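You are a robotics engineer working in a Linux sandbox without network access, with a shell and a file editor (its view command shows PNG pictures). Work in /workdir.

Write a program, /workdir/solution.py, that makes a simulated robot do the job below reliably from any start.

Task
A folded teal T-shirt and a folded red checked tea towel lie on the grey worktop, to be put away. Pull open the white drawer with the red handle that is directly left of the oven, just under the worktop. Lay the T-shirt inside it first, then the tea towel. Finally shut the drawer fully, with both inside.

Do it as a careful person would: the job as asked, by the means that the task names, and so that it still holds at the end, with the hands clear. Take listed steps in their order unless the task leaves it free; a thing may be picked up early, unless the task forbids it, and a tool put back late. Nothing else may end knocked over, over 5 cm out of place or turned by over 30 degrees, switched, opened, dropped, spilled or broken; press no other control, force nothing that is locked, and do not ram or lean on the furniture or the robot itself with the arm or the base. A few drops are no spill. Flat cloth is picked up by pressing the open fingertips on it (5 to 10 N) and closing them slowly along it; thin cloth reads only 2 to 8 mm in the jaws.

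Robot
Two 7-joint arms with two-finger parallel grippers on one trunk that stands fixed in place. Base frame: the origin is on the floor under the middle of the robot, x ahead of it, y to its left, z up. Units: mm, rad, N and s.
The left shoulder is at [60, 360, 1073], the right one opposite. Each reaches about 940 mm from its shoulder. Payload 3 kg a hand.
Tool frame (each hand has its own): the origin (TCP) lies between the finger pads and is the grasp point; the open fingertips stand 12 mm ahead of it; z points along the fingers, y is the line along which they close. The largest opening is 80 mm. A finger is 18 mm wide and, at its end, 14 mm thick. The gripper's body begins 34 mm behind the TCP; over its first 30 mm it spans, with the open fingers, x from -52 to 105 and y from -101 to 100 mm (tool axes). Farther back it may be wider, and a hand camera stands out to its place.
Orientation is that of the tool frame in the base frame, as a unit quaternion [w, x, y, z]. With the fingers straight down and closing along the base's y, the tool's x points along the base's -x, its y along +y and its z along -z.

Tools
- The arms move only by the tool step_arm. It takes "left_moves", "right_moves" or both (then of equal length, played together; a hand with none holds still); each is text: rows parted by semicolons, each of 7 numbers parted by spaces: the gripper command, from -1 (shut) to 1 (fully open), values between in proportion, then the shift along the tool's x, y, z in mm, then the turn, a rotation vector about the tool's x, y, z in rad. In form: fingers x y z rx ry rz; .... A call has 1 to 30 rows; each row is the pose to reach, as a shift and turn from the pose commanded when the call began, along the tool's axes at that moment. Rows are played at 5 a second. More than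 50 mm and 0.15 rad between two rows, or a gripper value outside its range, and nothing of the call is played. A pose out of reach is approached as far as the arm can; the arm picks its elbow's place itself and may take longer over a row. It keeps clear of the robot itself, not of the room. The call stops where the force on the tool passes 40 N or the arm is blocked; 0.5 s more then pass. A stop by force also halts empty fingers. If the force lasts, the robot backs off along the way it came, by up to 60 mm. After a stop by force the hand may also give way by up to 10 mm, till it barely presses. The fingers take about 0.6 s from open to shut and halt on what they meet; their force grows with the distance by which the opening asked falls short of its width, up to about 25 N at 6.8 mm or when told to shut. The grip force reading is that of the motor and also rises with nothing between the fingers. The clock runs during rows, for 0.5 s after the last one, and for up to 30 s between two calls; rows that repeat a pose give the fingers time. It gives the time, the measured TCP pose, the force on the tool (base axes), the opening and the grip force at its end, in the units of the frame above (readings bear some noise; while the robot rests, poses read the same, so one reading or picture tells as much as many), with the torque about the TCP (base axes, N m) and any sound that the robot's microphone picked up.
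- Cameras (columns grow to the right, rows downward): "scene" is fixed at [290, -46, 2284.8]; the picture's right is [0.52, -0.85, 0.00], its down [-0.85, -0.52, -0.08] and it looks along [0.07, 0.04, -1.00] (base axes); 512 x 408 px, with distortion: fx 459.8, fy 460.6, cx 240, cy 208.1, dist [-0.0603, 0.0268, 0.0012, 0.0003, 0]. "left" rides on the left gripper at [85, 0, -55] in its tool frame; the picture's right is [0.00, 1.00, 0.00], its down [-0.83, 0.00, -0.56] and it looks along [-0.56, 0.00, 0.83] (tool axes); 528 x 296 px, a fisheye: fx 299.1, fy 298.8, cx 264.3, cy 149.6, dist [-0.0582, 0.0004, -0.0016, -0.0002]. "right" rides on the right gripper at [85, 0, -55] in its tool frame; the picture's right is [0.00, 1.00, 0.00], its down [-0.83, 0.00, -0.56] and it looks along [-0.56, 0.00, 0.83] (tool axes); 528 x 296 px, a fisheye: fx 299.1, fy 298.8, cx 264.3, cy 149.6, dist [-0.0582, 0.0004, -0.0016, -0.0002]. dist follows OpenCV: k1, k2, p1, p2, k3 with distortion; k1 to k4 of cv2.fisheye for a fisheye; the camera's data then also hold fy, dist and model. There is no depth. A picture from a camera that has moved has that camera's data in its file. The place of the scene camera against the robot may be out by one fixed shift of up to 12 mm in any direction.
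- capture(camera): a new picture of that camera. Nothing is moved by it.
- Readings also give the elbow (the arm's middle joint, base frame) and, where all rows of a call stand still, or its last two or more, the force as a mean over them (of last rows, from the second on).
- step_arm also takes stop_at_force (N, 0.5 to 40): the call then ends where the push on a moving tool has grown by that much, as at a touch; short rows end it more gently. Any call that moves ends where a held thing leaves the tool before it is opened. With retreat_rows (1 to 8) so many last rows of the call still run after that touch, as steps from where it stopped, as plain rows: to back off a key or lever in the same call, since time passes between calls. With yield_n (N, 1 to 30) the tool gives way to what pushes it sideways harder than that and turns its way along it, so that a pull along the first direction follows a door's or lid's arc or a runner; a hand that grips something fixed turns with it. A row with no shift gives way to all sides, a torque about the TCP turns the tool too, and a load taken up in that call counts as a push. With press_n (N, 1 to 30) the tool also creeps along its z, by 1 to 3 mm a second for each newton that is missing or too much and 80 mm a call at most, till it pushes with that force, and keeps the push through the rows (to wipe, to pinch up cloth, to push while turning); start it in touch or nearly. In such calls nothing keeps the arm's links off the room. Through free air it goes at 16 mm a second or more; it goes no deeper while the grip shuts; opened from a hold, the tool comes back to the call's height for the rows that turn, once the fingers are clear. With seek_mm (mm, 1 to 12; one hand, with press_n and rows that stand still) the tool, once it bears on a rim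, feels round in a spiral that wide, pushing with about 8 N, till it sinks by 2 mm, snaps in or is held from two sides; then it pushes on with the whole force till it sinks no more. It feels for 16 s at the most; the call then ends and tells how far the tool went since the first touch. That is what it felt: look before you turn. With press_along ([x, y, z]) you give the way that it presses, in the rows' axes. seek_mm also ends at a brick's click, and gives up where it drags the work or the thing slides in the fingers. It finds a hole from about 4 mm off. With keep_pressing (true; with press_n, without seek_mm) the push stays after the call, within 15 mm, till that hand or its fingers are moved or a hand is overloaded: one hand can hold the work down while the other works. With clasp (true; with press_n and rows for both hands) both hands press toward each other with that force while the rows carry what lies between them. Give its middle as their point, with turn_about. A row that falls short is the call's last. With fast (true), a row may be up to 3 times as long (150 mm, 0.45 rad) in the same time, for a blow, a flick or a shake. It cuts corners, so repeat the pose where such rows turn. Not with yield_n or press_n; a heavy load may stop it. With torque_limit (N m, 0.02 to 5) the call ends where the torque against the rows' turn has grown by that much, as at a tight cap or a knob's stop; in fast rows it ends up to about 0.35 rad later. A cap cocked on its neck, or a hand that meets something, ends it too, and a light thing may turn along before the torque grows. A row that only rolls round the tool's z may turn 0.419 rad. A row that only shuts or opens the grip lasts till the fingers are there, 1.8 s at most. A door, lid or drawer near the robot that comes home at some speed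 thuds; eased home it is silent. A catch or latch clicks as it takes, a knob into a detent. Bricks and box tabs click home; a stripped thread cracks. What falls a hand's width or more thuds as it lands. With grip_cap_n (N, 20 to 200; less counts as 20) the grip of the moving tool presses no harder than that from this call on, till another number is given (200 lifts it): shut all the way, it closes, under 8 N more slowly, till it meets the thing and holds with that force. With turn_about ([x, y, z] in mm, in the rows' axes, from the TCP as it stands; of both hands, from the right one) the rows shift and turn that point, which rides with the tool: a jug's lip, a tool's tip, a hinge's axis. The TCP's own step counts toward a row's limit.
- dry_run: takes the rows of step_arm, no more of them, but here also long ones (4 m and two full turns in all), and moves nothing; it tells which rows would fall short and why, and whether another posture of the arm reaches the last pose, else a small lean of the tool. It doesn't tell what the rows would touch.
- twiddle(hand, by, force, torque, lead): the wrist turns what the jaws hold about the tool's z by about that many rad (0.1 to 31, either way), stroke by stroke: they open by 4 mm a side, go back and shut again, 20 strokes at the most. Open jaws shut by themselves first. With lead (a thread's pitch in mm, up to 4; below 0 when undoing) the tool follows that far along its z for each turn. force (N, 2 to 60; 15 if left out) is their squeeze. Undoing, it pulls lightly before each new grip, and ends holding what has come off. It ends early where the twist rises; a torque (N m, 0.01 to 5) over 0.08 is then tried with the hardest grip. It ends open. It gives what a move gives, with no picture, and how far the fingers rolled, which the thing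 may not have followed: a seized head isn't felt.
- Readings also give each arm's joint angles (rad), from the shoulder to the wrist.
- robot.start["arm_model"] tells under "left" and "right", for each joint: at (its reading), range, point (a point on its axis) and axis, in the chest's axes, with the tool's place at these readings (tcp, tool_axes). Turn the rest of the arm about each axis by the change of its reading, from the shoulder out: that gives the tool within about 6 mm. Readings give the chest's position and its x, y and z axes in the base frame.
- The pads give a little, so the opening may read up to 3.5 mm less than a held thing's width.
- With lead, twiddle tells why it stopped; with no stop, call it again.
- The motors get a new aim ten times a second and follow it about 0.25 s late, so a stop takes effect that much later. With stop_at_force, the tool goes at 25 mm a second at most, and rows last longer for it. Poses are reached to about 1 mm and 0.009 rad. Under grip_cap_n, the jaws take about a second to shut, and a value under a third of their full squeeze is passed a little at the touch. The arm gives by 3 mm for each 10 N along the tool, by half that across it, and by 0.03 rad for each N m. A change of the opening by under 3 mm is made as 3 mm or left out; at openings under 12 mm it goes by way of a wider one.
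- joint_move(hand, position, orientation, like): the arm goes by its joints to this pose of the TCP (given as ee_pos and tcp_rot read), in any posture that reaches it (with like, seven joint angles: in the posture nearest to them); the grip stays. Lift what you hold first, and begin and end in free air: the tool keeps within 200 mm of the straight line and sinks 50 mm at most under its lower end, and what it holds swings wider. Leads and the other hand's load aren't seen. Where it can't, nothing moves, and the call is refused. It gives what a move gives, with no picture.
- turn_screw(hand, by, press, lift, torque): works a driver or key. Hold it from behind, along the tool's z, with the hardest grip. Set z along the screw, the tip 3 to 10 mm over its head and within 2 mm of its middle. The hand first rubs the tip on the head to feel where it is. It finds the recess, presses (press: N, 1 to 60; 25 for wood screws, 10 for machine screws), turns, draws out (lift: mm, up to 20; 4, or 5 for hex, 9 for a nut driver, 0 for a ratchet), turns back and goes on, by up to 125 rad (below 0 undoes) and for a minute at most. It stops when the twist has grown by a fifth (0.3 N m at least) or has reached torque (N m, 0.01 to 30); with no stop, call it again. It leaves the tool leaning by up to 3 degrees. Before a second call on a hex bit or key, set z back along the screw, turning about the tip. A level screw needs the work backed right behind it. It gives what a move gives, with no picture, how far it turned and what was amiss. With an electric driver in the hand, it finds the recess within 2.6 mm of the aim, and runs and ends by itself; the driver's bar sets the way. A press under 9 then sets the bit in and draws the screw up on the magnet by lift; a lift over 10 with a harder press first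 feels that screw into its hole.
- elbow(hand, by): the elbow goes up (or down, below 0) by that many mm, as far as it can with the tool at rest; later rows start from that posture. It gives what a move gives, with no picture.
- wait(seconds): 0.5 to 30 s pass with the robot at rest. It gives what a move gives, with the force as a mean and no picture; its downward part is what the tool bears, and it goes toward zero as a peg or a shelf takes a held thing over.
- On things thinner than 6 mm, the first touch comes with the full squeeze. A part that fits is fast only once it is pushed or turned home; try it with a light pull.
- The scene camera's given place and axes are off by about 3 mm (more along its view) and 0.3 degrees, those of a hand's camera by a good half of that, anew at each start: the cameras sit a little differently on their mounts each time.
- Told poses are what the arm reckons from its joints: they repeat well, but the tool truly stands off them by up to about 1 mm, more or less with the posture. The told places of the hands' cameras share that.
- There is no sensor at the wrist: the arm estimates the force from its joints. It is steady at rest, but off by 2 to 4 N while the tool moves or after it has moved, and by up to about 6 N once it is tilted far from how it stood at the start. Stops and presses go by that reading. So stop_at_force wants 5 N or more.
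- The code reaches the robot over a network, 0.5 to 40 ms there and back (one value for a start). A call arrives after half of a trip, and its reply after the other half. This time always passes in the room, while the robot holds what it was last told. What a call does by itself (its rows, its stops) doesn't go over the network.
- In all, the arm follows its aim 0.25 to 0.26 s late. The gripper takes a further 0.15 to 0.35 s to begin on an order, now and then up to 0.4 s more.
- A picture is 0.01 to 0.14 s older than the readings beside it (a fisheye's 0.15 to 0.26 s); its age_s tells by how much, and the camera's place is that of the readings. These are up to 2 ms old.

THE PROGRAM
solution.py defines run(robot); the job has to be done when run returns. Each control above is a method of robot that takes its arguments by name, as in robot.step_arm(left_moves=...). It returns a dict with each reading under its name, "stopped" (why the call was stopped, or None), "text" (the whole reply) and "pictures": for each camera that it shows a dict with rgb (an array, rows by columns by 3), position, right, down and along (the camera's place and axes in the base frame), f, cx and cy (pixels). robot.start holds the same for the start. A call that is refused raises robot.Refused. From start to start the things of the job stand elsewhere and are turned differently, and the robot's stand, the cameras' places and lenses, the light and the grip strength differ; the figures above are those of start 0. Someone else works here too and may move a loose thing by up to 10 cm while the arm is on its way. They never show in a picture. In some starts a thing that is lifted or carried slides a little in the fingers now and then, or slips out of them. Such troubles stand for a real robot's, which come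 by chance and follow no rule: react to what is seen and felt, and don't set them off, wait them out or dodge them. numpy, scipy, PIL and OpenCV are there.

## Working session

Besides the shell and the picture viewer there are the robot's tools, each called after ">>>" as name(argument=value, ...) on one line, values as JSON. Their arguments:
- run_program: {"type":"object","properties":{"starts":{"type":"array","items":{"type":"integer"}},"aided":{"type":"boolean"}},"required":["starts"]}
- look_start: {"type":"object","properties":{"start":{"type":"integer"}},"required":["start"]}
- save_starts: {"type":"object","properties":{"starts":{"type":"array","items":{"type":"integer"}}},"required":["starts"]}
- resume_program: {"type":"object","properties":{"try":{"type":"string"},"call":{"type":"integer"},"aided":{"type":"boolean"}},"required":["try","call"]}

Start 0 reads:
time_s: 0.0
left_ee_pos: [480.2, 68.1, 961.5]
left_tcp_rot: [0.0, 0.0, 1.0, 0.0]
left_force: [0.0, 0.0, 0.0]
left_ft_torque: [0.0, 0.0, 0.0]
left_width: 80.0
left_gripper_force: 0.1
left_joint angles: [0.506, 0.044, 0.099, 2.325, -0.005, 0.775, 0.611]
left_elbow: [140.1, 306.1, 1384.9]
right_ee_pos: [433.2, -324.2, 975.6]
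right_tcp_rot: [0.0, 0.0, 1.0, 0.0]
right_force: [0.0, 0.0, 0.0]
right_ft_torque: [0.0, 0.0, 0.0]
right_width: 80.0
right_gripper_force: 0.1
right_joint angles: [0.009, -0.386, 0.093, 2.744, 0.049, 0.782, 0.059]
right_elbow: [17.0, -353.2, 1397.0]
chest position: [-0.1, 0.0, 1073.1]
chest axes: [[1.0, -0.0004, 0.0], [0.0004, 1.0, 0.0], [0.0, 0.0, 1.0]]
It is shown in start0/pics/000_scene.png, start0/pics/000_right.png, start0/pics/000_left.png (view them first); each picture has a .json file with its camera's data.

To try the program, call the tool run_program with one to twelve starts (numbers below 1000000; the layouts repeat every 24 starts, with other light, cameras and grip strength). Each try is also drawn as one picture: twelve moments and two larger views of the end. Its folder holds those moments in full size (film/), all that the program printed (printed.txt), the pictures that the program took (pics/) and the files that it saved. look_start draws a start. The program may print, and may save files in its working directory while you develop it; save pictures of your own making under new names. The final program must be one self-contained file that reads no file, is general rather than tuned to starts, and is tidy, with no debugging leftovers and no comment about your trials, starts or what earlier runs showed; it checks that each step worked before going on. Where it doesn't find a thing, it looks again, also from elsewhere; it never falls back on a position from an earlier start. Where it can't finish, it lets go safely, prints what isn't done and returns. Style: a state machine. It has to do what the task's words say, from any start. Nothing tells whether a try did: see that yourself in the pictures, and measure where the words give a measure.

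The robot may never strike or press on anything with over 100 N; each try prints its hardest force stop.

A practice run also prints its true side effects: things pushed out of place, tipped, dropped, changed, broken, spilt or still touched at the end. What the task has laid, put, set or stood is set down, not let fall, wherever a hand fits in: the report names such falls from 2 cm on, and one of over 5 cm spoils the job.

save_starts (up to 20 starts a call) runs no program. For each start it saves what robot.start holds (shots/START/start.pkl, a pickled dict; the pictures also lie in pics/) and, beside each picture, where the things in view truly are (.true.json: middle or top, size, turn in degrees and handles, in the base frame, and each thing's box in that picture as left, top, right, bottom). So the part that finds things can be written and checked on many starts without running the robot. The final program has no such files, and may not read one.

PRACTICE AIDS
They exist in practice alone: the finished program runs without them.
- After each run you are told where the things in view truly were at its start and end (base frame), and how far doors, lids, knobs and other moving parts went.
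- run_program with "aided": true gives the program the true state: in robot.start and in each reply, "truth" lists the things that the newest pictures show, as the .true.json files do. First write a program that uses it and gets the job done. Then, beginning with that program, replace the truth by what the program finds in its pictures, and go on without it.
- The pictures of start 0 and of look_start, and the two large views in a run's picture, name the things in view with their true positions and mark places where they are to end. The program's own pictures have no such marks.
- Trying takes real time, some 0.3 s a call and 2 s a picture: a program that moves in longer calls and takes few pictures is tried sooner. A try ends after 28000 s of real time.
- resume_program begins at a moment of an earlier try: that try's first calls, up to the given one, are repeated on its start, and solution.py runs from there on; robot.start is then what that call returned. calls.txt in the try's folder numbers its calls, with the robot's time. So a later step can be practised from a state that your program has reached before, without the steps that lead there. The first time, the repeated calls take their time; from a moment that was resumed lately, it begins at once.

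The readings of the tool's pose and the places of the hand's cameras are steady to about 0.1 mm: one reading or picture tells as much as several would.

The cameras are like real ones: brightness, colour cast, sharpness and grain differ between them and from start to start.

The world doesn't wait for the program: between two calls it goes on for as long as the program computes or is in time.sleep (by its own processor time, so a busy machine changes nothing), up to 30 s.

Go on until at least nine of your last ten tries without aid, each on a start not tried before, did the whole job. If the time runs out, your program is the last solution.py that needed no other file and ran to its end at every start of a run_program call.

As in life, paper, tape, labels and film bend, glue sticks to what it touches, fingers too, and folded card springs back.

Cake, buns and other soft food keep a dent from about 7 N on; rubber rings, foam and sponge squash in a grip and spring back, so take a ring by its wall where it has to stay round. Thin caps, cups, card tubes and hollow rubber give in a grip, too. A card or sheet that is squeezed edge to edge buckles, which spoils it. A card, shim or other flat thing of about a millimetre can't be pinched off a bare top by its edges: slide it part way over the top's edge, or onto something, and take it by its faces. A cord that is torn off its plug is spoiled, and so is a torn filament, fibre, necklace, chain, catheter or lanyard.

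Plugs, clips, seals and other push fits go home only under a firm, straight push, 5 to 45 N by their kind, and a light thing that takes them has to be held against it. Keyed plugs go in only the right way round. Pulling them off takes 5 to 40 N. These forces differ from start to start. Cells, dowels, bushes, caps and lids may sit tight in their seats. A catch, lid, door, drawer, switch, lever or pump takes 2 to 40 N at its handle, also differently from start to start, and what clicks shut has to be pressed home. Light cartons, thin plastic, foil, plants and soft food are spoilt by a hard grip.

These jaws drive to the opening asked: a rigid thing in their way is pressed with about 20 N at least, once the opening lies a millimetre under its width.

```bash
cd /workdir; ls -laR . | head -50; cat start0/pics/*.json; nproc; free -g; python3 -c "import cv2, scipy, numpy; print(cv2.__version__, scipy.__version__, numpy.__version__)"
```

```text
.:
total 16
drwxr-xr-x  4 agent agent 4096 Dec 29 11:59 .
drwxr-xr-x 22 root  root  4096 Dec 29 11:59 ..
drwxr-xr-x  2 agent agent 4096 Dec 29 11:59 pics
drwxr-xr-x  3 agent agent 4096 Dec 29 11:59 start0

./pics:
total 8
drwxr-xr-x 2 agent agent 4096 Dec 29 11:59 .
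drwxr-xr-x 4 agent agent 4096 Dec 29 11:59 ..

./start0:
total 12
drwxr-xr-x 3 agent agent 4096 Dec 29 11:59 .
drwxr-xr-x 4 agent agent 4096 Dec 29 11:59 ..
drwxr-xr-x 2 agent agent 4096 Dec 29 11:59 pics

./start0/pics:
total 796
drwxr-xr-x 2 agent agent   4096 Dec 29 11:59 .
drwxr-xr-x 3 agent agent   4096 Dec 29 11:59 ..
-rw-r--r-- 1 agent agent    267 Jan  1  1970 000_left.json
-rw-r--r-- 1 agent agent 236541 Jan  1  1970 000_left.png
-rw-r--r-- 1 agent agent    269 Jan  1  1970 000_right.json
-rw-r--r-- 1 agent agent 240491 Jan  1  1970 000_right.png
-rw-r--r-- 1 agent agent    272 Jan  1  1970 000_scene.json
-rw-r--r-- 1 agent agent 311739 Jan  1  1970 000_scene.png
{"position": [395.3, 68.9, 1016.6], "right": [0.0004, 1.0, 0.0013], "down": [0.827, -0.001, 0.5623], "along": [0.5623, 0.0009, -0.827], "f": 299.1, "cx": 264.3, "cy": 149.6, "fy": 298.8, "dist": [-0.0582, 0.0004, -0.0016, -0.0002], "model": "fisheye", "age_s": 0.196}{"position": [347.0, -324.6, 1028.9], "right": [0.0, 1.0, 0.0014], "down": [0.8268, -0.0008, 0.5625], "along": [0.5625, 0.0011, -0.8268], "f": 299.1, "cx": 264.3, "cy": 149.6, "fy": 298.8, "dist": [-0.0582, 0.0004, -0.0016, -0.0002], "model": "fisheye", "age_s": 0.255}{"position": [290.0, -46.0, 2284.8], "right": [0.5187, -0.855, 0.0], "down": [-0.8522, -0.517, -0.0798], "along": [0.0682, 0.0414, -0.9968], "f": 459.8, "cx": 240.0, "cy": 208.1, "fy": 460.6, "dist": [-0.0603, 0.0268, 0.0012, 0.0003, 0], "model": "radial", "age_s": 0.101}2
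               total        used        free      shared  buff/cache   available
Mem:               3           0           3           0           0           3
Swap:              0           0           0
4.12.0 1.16.1 2.3.5
```

View /workdir/start0/pics/000_scene.png

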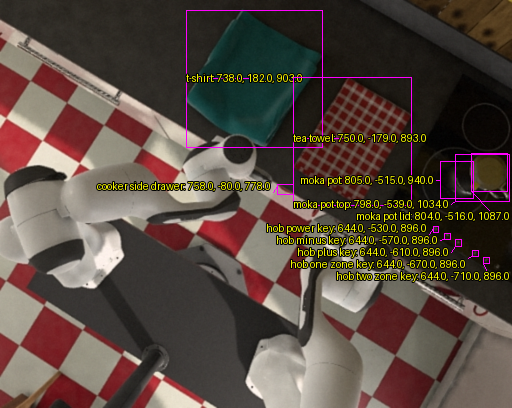

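View /workdir/start0/pics/000_right.png

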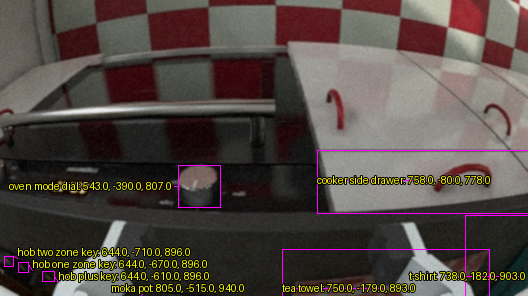

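View /workdir/start0/pics/000_left.png

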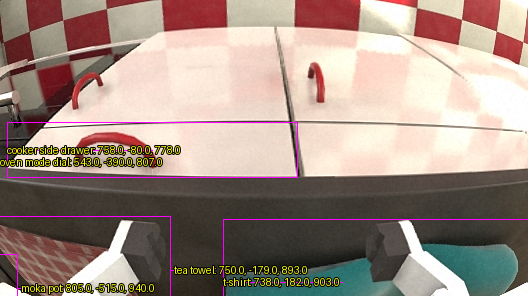

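>>> save_starts(starts=[0,1,2,3,4,5,6,7,8,9,10,11,12,13,14,15,16,17,18,19])

```text
shots/0: start.pkl, pics/000_scene.true.json, pics/000_right.true.json, pics/000_left.true.json
shots/1: start.pkl, pics/000_scene.true.json, pics/000_right.true.json, pics/000_left.true.json
shots/2: start.pkl, pics/000_scene.true.json, pics/000_right.true.json, pics/000_left.true.json
shots/3: start.pkl, pics/000_scene.true.json, pics/000_right.true.json, pics/000_left.true.json
shots/4: start.pkl, pics/000_scene.true.json, pics/000_right.true.json, pics/000_left.true.json
shots/5: start.pkl, pics/000_scene.true.json, pics/000_right.true.json, pics/000_left.true.json
shots/6: start.pkl, pics/000_scene.true.json, pics/000_right.true.json, pics/000_left.true.json
shots/7: start.pkl, pics/000_scene.true.json, pics/000_right.true.json, pics/000_left.true.json
shots/8: start.pkl, pics/000_scene.true.json, pics/000_right.true.json, pics/000_left.true.json
shots/9: start.pkl, pics/000_scene.true.json, pics/000_right.true.json, pics/000_left.true.json
shots/10: start.pkl, pics/000_scene.true.json, pics/000_right.true.json, pics/000_left.true.json
shots/11: start.pkl, pics/000_scene.true.json, pics/000_right.true.json, pics/000_left.true.json
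shots/12: start.pkl, pics/000_scene.true.json, pics/000_right.true.json, pics/000_left.true.json
shots/13: start.pkl, pics/000_scene.true.json, pics/000_right.true.json, pics/000_left.true.json
shots/14: start.pkl, pics/000_scene.true.json, pics/000_right.true.json, pics/000_left.true.json
shots/15: start.pkl, pics/000_scene.true.json, pics/000_right.true.json, pics/000_left.true.json
shots/16: start.pkl, pics/000_scene.true.json, pics/000_right.true.json, pics/000_left.true.json
shots/17: start.pkl, pics/000_scene.true.json, pics/000_right.true.json, pics/000_left.true.json
shots/18: start.pkl, pics/000_scene.true.json, pics/000_right.true.json, pics/000_left.true.json
shots/19: start.pkl, pics/000_scene.true.json, pics/000_right.true.json, pics/000_left.true.json
```

>>> save_starts(starts=[20,21,22,23])

```text
shots/20: start.pkl, pics/000_scene.true.json, pics/000_right.true.json, pics/000_left.true.json
shots/21: start.pkl, pics/000_scene.true.json, pics/000_right.true.json, pics/000_left.true.json
shots/22: start.pkl, pics/000_scene.true.json, pics/000_right.true.json, pics/000_left.true.json
shots/23: start.pkl, pics/000_scene.true.json, pics/000_right.true.json, pics/000_left.true.json
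```

```bash
cd /workdir; ls -R shots/0; cat shots/0/pics/*.true.json; python3 -c "
import pickle
s=pickle.load(open('shots/0/start.pkl','rb'))
for k,v in s.items():
    if k=='pictures':
        for c,p in v.items(): print(c,{a:(b if a!='rgb' else b.shape) for a,b in p.items()})
    else: print(k,':',v)
"
```

```text
shots/0:
pics
start.pkl

shots/0/pics:
000_left.json
000_left.png
000_left.true.json
000_right.json
000_right.png
000_right.true.json
000_scene.json
000_scene.png
000_scene.true.json
{"time_s": 0.0, "things": [{"name": "cooker side drawer", "centre": [758.0, -80.0, 778.0], "handles": [[523.0, -80.0, 809.0]], "moves": "slides", "axis": [-1.0, 0.0, 0.0], "now": 0.0, "shut_open": [0.0, 405.0], "box": [7, 122, 297, 177]}, {"name": "t-shirt", "centre": [738.0, 182.0, 903.0], "corners": [[590.0, 41.0, 916.0], [928.0, 36.0, 892.0], [928.0, 326.0, 892.0], [588.0, 320.0, 916.0]], "top_z": 946.0, "own_corners": [[924.0, 137.0, 898.0], [926.0, 226.0, 898.0], [774.0, 116.0, 903.0], [785.0, 246.0, 899.0]], "lies_open": 0.28, "neck": [893.0, 181.0, 896.0], "box": [223, 219, 528, 343]}, {"name": "tea towel", "centre": [750.0, -179.0, 893.0], "corners": [[588.0, -296.0, 891.0], [915.0, -296.0, 891.0], [914.0, -68.0, 892.0], [583.0, -64.0, 891.0]], "top_z": 906.0, "own_corners": [[583.0, -64.0, 891.0], [585.0, -69.0, 893.0], [592.0, -68.0, 894.0], [596.0, -68.0, 896.0]], "lies_open": 0.27, "box": [-21, 216, 170, 336]}, {"name": "oven mode dial", "centre": [543.0, -390.0, 807.0], "handles": [[541.0, -390.0, 807.0]], "moves": "turns", "axis": [1.0, 0.0, 0.0], "pivot": [555.0, -390.0, 807.0], "now": -0.0, "shut_open": [0.0, 270.0], "box": [-40, 139, -19, 165]}, {"name": "hob power key", "centre": [644.0, -530.0, 896.0], "handles": [[644.0, -530.0, 898.0]], "moves": "slides",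 "axis": [0.0, 0.0, -1.0], "now": -0.0, "shut_open": [0.0, 2.0]}, {"name": "hob minus key", "centre": [644.0, -570.0, 896.0], "handles": [[644.0, -570.0, 898.0]], "moves": "slides", "axis": [0.0, 0.0, -1.0], "now": -0.0, "shut_open": [0.0, 2.0]}, {"name": "hob plus key", "centre": [644.0, -610.0, 896.0], "handles": [[644.0, -610.0, 898.0]], "moves": "slides", "axis": [0.0, 0.0, -1.0], "now": -0.0, "shut_open": [0.0, 2.0]}, {"name": "hob one zone key", "centre": [644.0, -670.0, 896.0], "handles": [[644.0, -670.0, 898.0]], "moves": "slides", "axis": [0.0, 0.0, -1.0], "now": -0.0, "shut_open": [0.0, 2.0]}, {"name": "moka pot", "centre": [805.0, -515.0, 940.0], "size": [106.0, 101.0, 88.0], "yaw": -105.0, "tilt": 0, "foot_top_z": [896.0, 984.0], "box": [-36, 254, 17, 329]}, {"name": "moka pot top", "centre": [798.0, -539.0, 1034.0], "size": [149.0, 98.0, 98.0], "yaw": -105.0, "tilt": 0, "foot_top_z": [984.0, 1083.0]}, {"name": "moka pot lid", "centre": [804.0, -516.0, 1087.0], "handles": [[748.0, -500.0, 1086.0]], "moves": "turns", "axis": [0.97, -0.26, 0.0], "pivot": [792.0, -564.0, 1086.0], "now": -0.0, "shut_open": [0.0, 105.0]}, {"name": "hob two zone key", "centre": [644.0, -710.0, 896.0], "handles": [[644.0, -710.0, 898.0]], "moves": "slides", "axis": [0.0, 0.0, -1.0], "now": -0.0, "shut_open": [0.0, 2.0]}]}{"time_s": 0.0, "things": [{"name": "cooker side drawer", "centre": [758.0, -80.0, 778.0], "handles": [[523.0, -80.0, 809.0]], "moves": "slides", "axis": [-1.0, 0.0, 0.0], "now": 0.0, "shut_open": [0.0, 405.0], "box": [317, 150, 542, 213]}, {"name": "t-shirt", "centre": [738.0, 182.0, 903.0], "corners": [[590.0, 41.0, 916.0], [928.0, 36.0, 892.0], [928.0, 326.0, 892.0], [588.0, 320.0, 916.0]], "top_z": 946.0, "own_corners": [[924.0, 137.0, 898.0], [926.0, 226.0, 898.0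], [774.0, 116.0, 903.0], [785.0, 246.0, 899.0]], "lies_open": 0.28, "neck": [893.0, 181.0, 896.0], "box": [465, 215, 572, 335]}, {"name": "tea towel", "centre": [750.0, -179.0, 893.0], "corners": [[588.0, -296.0, 891.0], [915.0, -296.0, 891.0], [914.0, -68.0, 892.0], [583.0, -64.0, 891.0]], "top_z": 906.0, "own_corners": [[583.0, -64.0, 891.0], [585.0, -69.0, 893.0], [592.0, -68.0, 894.0], [596.0, -68.0, 896.0]], "lies_open": 0.27, "box": [282, 249, 489, 353]}, {"name": "oven mode dial", "centre": [543.0, -390.0, 807.0], "handles": [[541.0, -390.0, 807.0]], "moves": "turns", "axis": [1.0, 0.0, 0.0], "pivot": [555.0, -390.0, 807.0], "now": -0.0, "shut_open": [0.0, 270.0], "box": [178, 165, 220, 207]}, {"name": "hob power key", "centre": [644.0, -530.0, 896.0], "handles": [[644.0, -530.0, 898.0]], "moves": "slides", "axis": [0.0, 0.0, -1.0], "now": -0.0, "shut_open": [0.0, 2.0]}, {"name": "hob minus key", "centre": [644.0, -570.0, 896.0], "handles": [[644.0, -570.0, 898.0]], "moves": "slides", "axis": [0.0, 0.0, -1.0], "now": -0.0, "shut_open": [0.0, 2.0]}, {"name": "hob plus key", "centre": [644.0, -610.0, 896.0], "handles": [[644.0, -610.0, 898.0]], "moves": "slides", "axis": [0.0, 0.0, -1.0], "now": -0.0, "shut_open": [0.0, 2.0], "box": [42, 271, 54, 281]}, {"name": "hob one zone key", "centre": [644.0, -670.0, 896.0], "handles": [[644.0, -670.0, 898.0]], "moves": "slides", "axis": [0.0, 0.0, -1.0], "now": -0.0, "shut_open": [0.0, 2.0], "box": [18, 262, 28, 272]}, {"name": "moka pot", "centre": [805.0, -515.0, 940.0], "size": [106.0, 101.0, 88.0], "yaw": -105.0, "tilt": 0, "foot_top_z": [896.0, 984.0], "box": [111, 321, 174, 345]}, {"name": "moka pot top", "centre": [798.0, -539.0, 1034.0], "size": [149.0, 98.0, 98.0], "yaw": -105.0, "tilt": 0, "foot_top_z": [984.0, 1083.0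]}, {"name": "moka pot lid", "centre": [804.0, -516.0, 1087.0], "handles": [[748.0, -500.0, 1086.0]], "moves": "turns", "axis": [0.97, -0.26, 0.0], "pivot": [792.0, -564.0, 1086.0], "now": -0.0, "shut_open": [0.0, 105.0]}, {"name": "hob two zone key", "centre": [644.0, -710.0, 896.0], "handles": [[644.0, -710.0, 898.0]], "moves": "slides", "axis": [0.0, 0.0, -1.0], "now": -0.0, "shut_open": [0.0, 2.0], "box": [4, 256, 13, 266]}]}{"time_s": 0.0, "things": [{"name": "cooker side drawer", "centre": [758.0, -80.0, 778.0], "handles": [[523.0, -80.0, 809.0]], "moves": "slides", "axis": [-1.0, 0.0, 0.0], "now": 0.0, "shut_open": [0.0, 405.0], "box": [277, 184, 293, 194]}, {"name": "t-shirt", "centre": [738.0, 182.0, 903.0], "corners": [[590.0, 41.0, 916.0], [928.0, 36.0, 892.0], [928.0, 326.0, 892.0], [588.0, 320.0, 916.0]], "top_z": 946.0, "own_corners": [[924.0, 137.0, 898.0], [926.0, 226.0, 898.0], [774.0, 116.0, 903.0], [785.0, 246.0, 899.0]], "lies_open": 0.28, "neck": [893.0, 181.0, 896.0], "box": [186, 10, 322, 147]}, {"name": "tea towel", "centre": [750.0, -179.0, 893.0], "corners": [[588.0, -296.0, 891.0], [915.0, -296.0, 891.0], [914.0, -68.0, 892.0], [583.0, -64.0, 891.0]], "top_z": 906.0, "own_corners": [[583.0, -64.0, 891.0], [585.0, -69.0, 893.0], [592.0, -68.0, 894.0], [596.0, -68.0, 896.0]], "lies_open": 0.27, "box": [293, 77, 411, 205]}, {"name": "oven mode dial", "centre": [543.0, -390.0, 807.0], "handles": [[541.0, -390.0, 807.0]], "moves": "turns", "axis": [1.0, 0.0, 0.0], "pivot": [555.0, -390.0, 807.0], "now": -0.0, "shut_open": [0.0, 270.0]}, {"name": "hob power key", "centre": [644.0, -530.0, 896.0], "handles": [[644.0, -530.0, 898.0]], "moves": "slides", "axis": [0.0, 0.0, -1.0], "now": -0.0, "shut_open": [0.0, 2.0], "box": [433, 226, 438, 232]}, {"name":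 "hob minus key", "centre": [644.0, -570.0, 896.0], "handles": [[644.0, -570.0, 898.0]], "moves": "slides", "axis": [0.0, 0.0, -1.0], "now": -0.0, "shut_open": [0.0, 2.0], "box": [444, 233, 450, 239]}, {"name": "hob plus key", "centre": [644.0, -610.0, 896.0], "handles": [[644.0, -610.0, 898.0]], "moves": "slides", "axis": [0.0, 0.0, -1.0], "now": -0.0, "shut_open": [0.0, 2.0], "box": [455, 239, 461, 246]}, {"name": "hob one zone key", "centre": [644.0, -670.0, 896.0], "handles": [[644.0, -670.0, 898.0]], "moves": "slides", "axis": [0.0, 0.0, -1.0], "now": -0.0, "shut_open": [0.0, 2.0], "box": [472, 250, 478, 256]}, {"name": "moka pot", "centre": [805.0, -515.0, 940.0], "size": [106.0, 101.0, 88.0], "yaw": -105.0, "tilt": 0, "foot_top_z": [896.0, 984.0], "box": [440, 161, 473, 198]}, {"name": "moka pot top", "centre": [798.0, -539.0, 1034.0], "size": [149.0, 98.0, 98.0], "yaw": -105.0, "tilt": 0, "foot_top_z": [984.0, 1083.0], "box": [455, 154, 509, 201]}, {"name": "moka pot lid", "centre": [804.0, -516.0, 1087.0], "handles": [[748.0, -500.0, 1086.0]], "moves": "turns", "axis": [0.97, -0.26, 0.0], "pivot": [792.0, -564.0, 1086.0], "now": -0.0, "shut_open": [0.0, 105.0], "box": [471, 153, 507, 191]}, {"name": "hob two zone key", "centre": [644.0, -710.0, 896.0], "handles": [[644.0, -710.0, 898.0]], "moves": "slides", "axis": [0.0, 0.0, -1.0], "now": -0.0, "shut_open": [0.0, 2.0], "box": [483, 257, 489, 263]}]}stopped : None
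text : time_s: 0.0
left_ee_pos: [480.2, 68.1, 961.5]
left_tcp_rot: [0.0, 0.0, 1.0, 0.0]
left_force: [0.0, 0.0, 0.0]
left_ft_torque: [0.0, 0.0, 0.0]
left_width: 80.0
left_gripper_force: 0.1
left_joint angles: [0.506, 0.044, 0.099, 2.325, -0.005, 0.775, 0.611]
left_elbow: [140.1, 306.1, 1384.9]
right_ee_pos: [433.2, -324.2, 975.6]
right_tcp_rot: [0.0, 0.0, 1.0, 0.0]
right_force: [0.0, 0.0, 0.0]
right_ft_torque: [0.0, 0.0, 0.0]
right_width: 80.0
right_gripper_force: 0.1
right_joint angles: [0.009, -0.386, 0.093, 2.744, 0.049, 0.782, 0.059]
right_elbow: [17.0, -353.2, 1397.0]
chest position: [-0.1, 0.0, 1073.1]
chest axes: [[1.0, -0.0004, 0.0], [0.0004, 1.0, 0.0], [0.0, 0.0, 1.0]]
time_s : 0.0
left_ee_pos : [480.2, 68.1, 961.5]
left_tcp_rot : [0.0, 0.0, 1.0, 0.0]
left_force : [0.0, 0.0, 0.0]
left_ft_torque : [0.0, 0.0, 0.0]
left_width : 80.0
left_gripper_force : 0.1
left_joint angles : [0.506, 0.044, 0.099, 2.325, -0.005, 0.775, 0.611]
left_elbow : [140.1, 306.1, 1384.9]
right_ee_pos : [433.2, -324.2, 975.6]
right_tcp_rot : [0.0, 0.0, 1.0, 0.0]
right_force : [0.0, 0.0, 0.0]
right_ft_torque : [0.0, 0.0, 0.0]
right_width : 80.0
right_gripper_force : 0.1
right_joint angles : [0.009, -0.386, 0.093, 2.744, 0.049, 0.782, 0.059]
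right_elbow : [17.0, -353.2, 1397.0]
chest position : [-0.1, 0.0, 1073.1]
chest axes : [[1.0, -0.0004, 0.0], [0.0004, 1.0, 0.0], [0.0, 0.0, 1.0]]
scene {'position': array([ 290. ,  -46. , 2284.8]), 'right': array([ 0.5187, -0.855 ,  0.    ]), 'down': array([-0.8522, -0.517 , -0.0798]), 'along': array([ 0.0682,  0.0414, -0.9968]), 'f': 459.8, 'cx': 240.0, 'cy': 208.1, 'fy': 460.6, 'dist': array([-0.0603,  0.0268,  0.0012,  0.0003,  0.    ]), 'model': 'radial', 'age_s': 0.101, 'rgb': (408, 512, 3)}
right {'position': array([ 347. , -324.6, 1028.9]), 'right': array([0.    , 1.    , 0.0014]), 'down': array([ 8.268e-01, -8.000e-04,  5.625e-01]), 'along': array([ 0.5625,  0.0011, -0.8268]), 'f': 299.1, 'cx': 264.3, 'cy': 149.6, 'fy': 298.8, 'dist': array([-0.0582,  0.0004, -0.0016, -0.0002]), 'model': 'fisheye', 'age_s': 0.255, 'rgb': (296, 528, 3)}
left {'position': array([ 395.3,   68.9, 1016.6]), 'right': array([4.0e-04, 1.0e+00, 1.3e-03]), 'down': array([ 0.827 , -0.001 ,  0.5623]), 'along': array([ 0.5623,  0.0009, -0.827 ]), 'f': 299.1, 'cx': 264.3, 'cy': 149.6, 'fy': 298.8, 'dist': array([-0.0582,  0.0004, -0.0016, -0.0002]), 'model': 'fisheye', 'age_s': 0.196, 'rgb': (296, 528, 3)}
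arm_model : {'left': {'at': [0.50667, 0.04276, 0.10001, 2.32391, -0.00576, 0.77545, 0.61034], 'range': [[-2.86234, 2.86234], [-1.72788, 1.72788], [-2.86234, 2.86234], [0.10472, 3.03687], [-2.86234, 2.86234], [-0.57596, 3.12414], [-3.64774, 2.07694]], 'point': [[60.0, 360.0, 0.0], [60.0, 360.0, 0.0], [71.8, 353.4, 315.7], [139.5, 306.4, 312.2], [408.2, 118.9, 95.6], [408.2, 118.9, 95.6], [480.2, 68.5, -11.5]], 'axis': [[0.0, 0.0, -1.0], [0.4853, 0.8743, 0.0], [-0.0375, 0.0208, -0.9991], [0.57, 0.8216, -0.0043], [-0.5731, 0.4014, 0.7144], [0.5734, 0.8193, -0.0003], [0.0005, 0.0, 1.0]], 'slides': [False, False, False, False, False, False, False], 'tcp': [480.2, 68.5, -111.5], 'tool_axes': [[-1.0, 0.0004, 0.0005], [0.0004, 1.0, 0.0], [-0.0005, 0.0, -1.0]]}, 'right': {'at': [0.00908, -0.38589, 0.0918, 2.74401, 0.04852, 0.78243, 0.05969], 'range': [[-2.86234, 2.86234], [-1.72788, 1.72788], [-2.86234, 2.86234], [0.10472, 3.03687], [-2.86234, 2.86234], [-0.57596, 3.12414], [-3.64774, 2.07694]], 'point': [[60.0, -360.0, 0.0], [60.0, -360.0, 0.0], [-58.9, -361.1, 292.8], [17.1, -352.8, 323.7], [345.5, -329.3, 109.5], [345.5, -329.3, 109.5], [433.3, -324.0, 2.5]], 'axis': [[0.0, 0.0, 1.0], [-0.0091, 1.0, 0.0], [-0.3764, -0.0034, 0.9265], [-0.0939, 0.995, -0.0345], [0.7039, 0.0419, -0.7091], [-0.0597, 0.9982, -0.0003], [0.0001, -0.0003, -1.0]], 'slides': [False, False, False, False, False, False, False], 'tcp': [433.3, -324.1, -97.5], 'tool_axes': [[-1.0, 0.0, -0.0001], [0.0, 1.0, -0.0003], [0.0001, -0.0003, -1.0]]}}
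```

```bash
cd /workdir; mkdir -p dev; cat > dev/mont.py <<'E'
import pickle,numpy as np,cv2
for g in range(2):
    ims=[]
    for i in range(12*g,12*g+12):
        s=pickle.load(open(f'shots/{i}/start.pkl','rb'))
        im=np.ascontiguousarray(s['pictures']['scene']['rgb'][:,:,::-1])
        im=cv2.resize(im,(512,408))
        cv2.putText(im,str(i),(5,25),0,0.9,(0,255,255),2)
        ims.append(im)
    cv2.imwrite(f'dev/m{g}.png',np.vstack([np.hstack(ims[r*4:r*4+4]) for r in range(3)]))
E
python3 dev/mont.py
```

```text
(no output)
```

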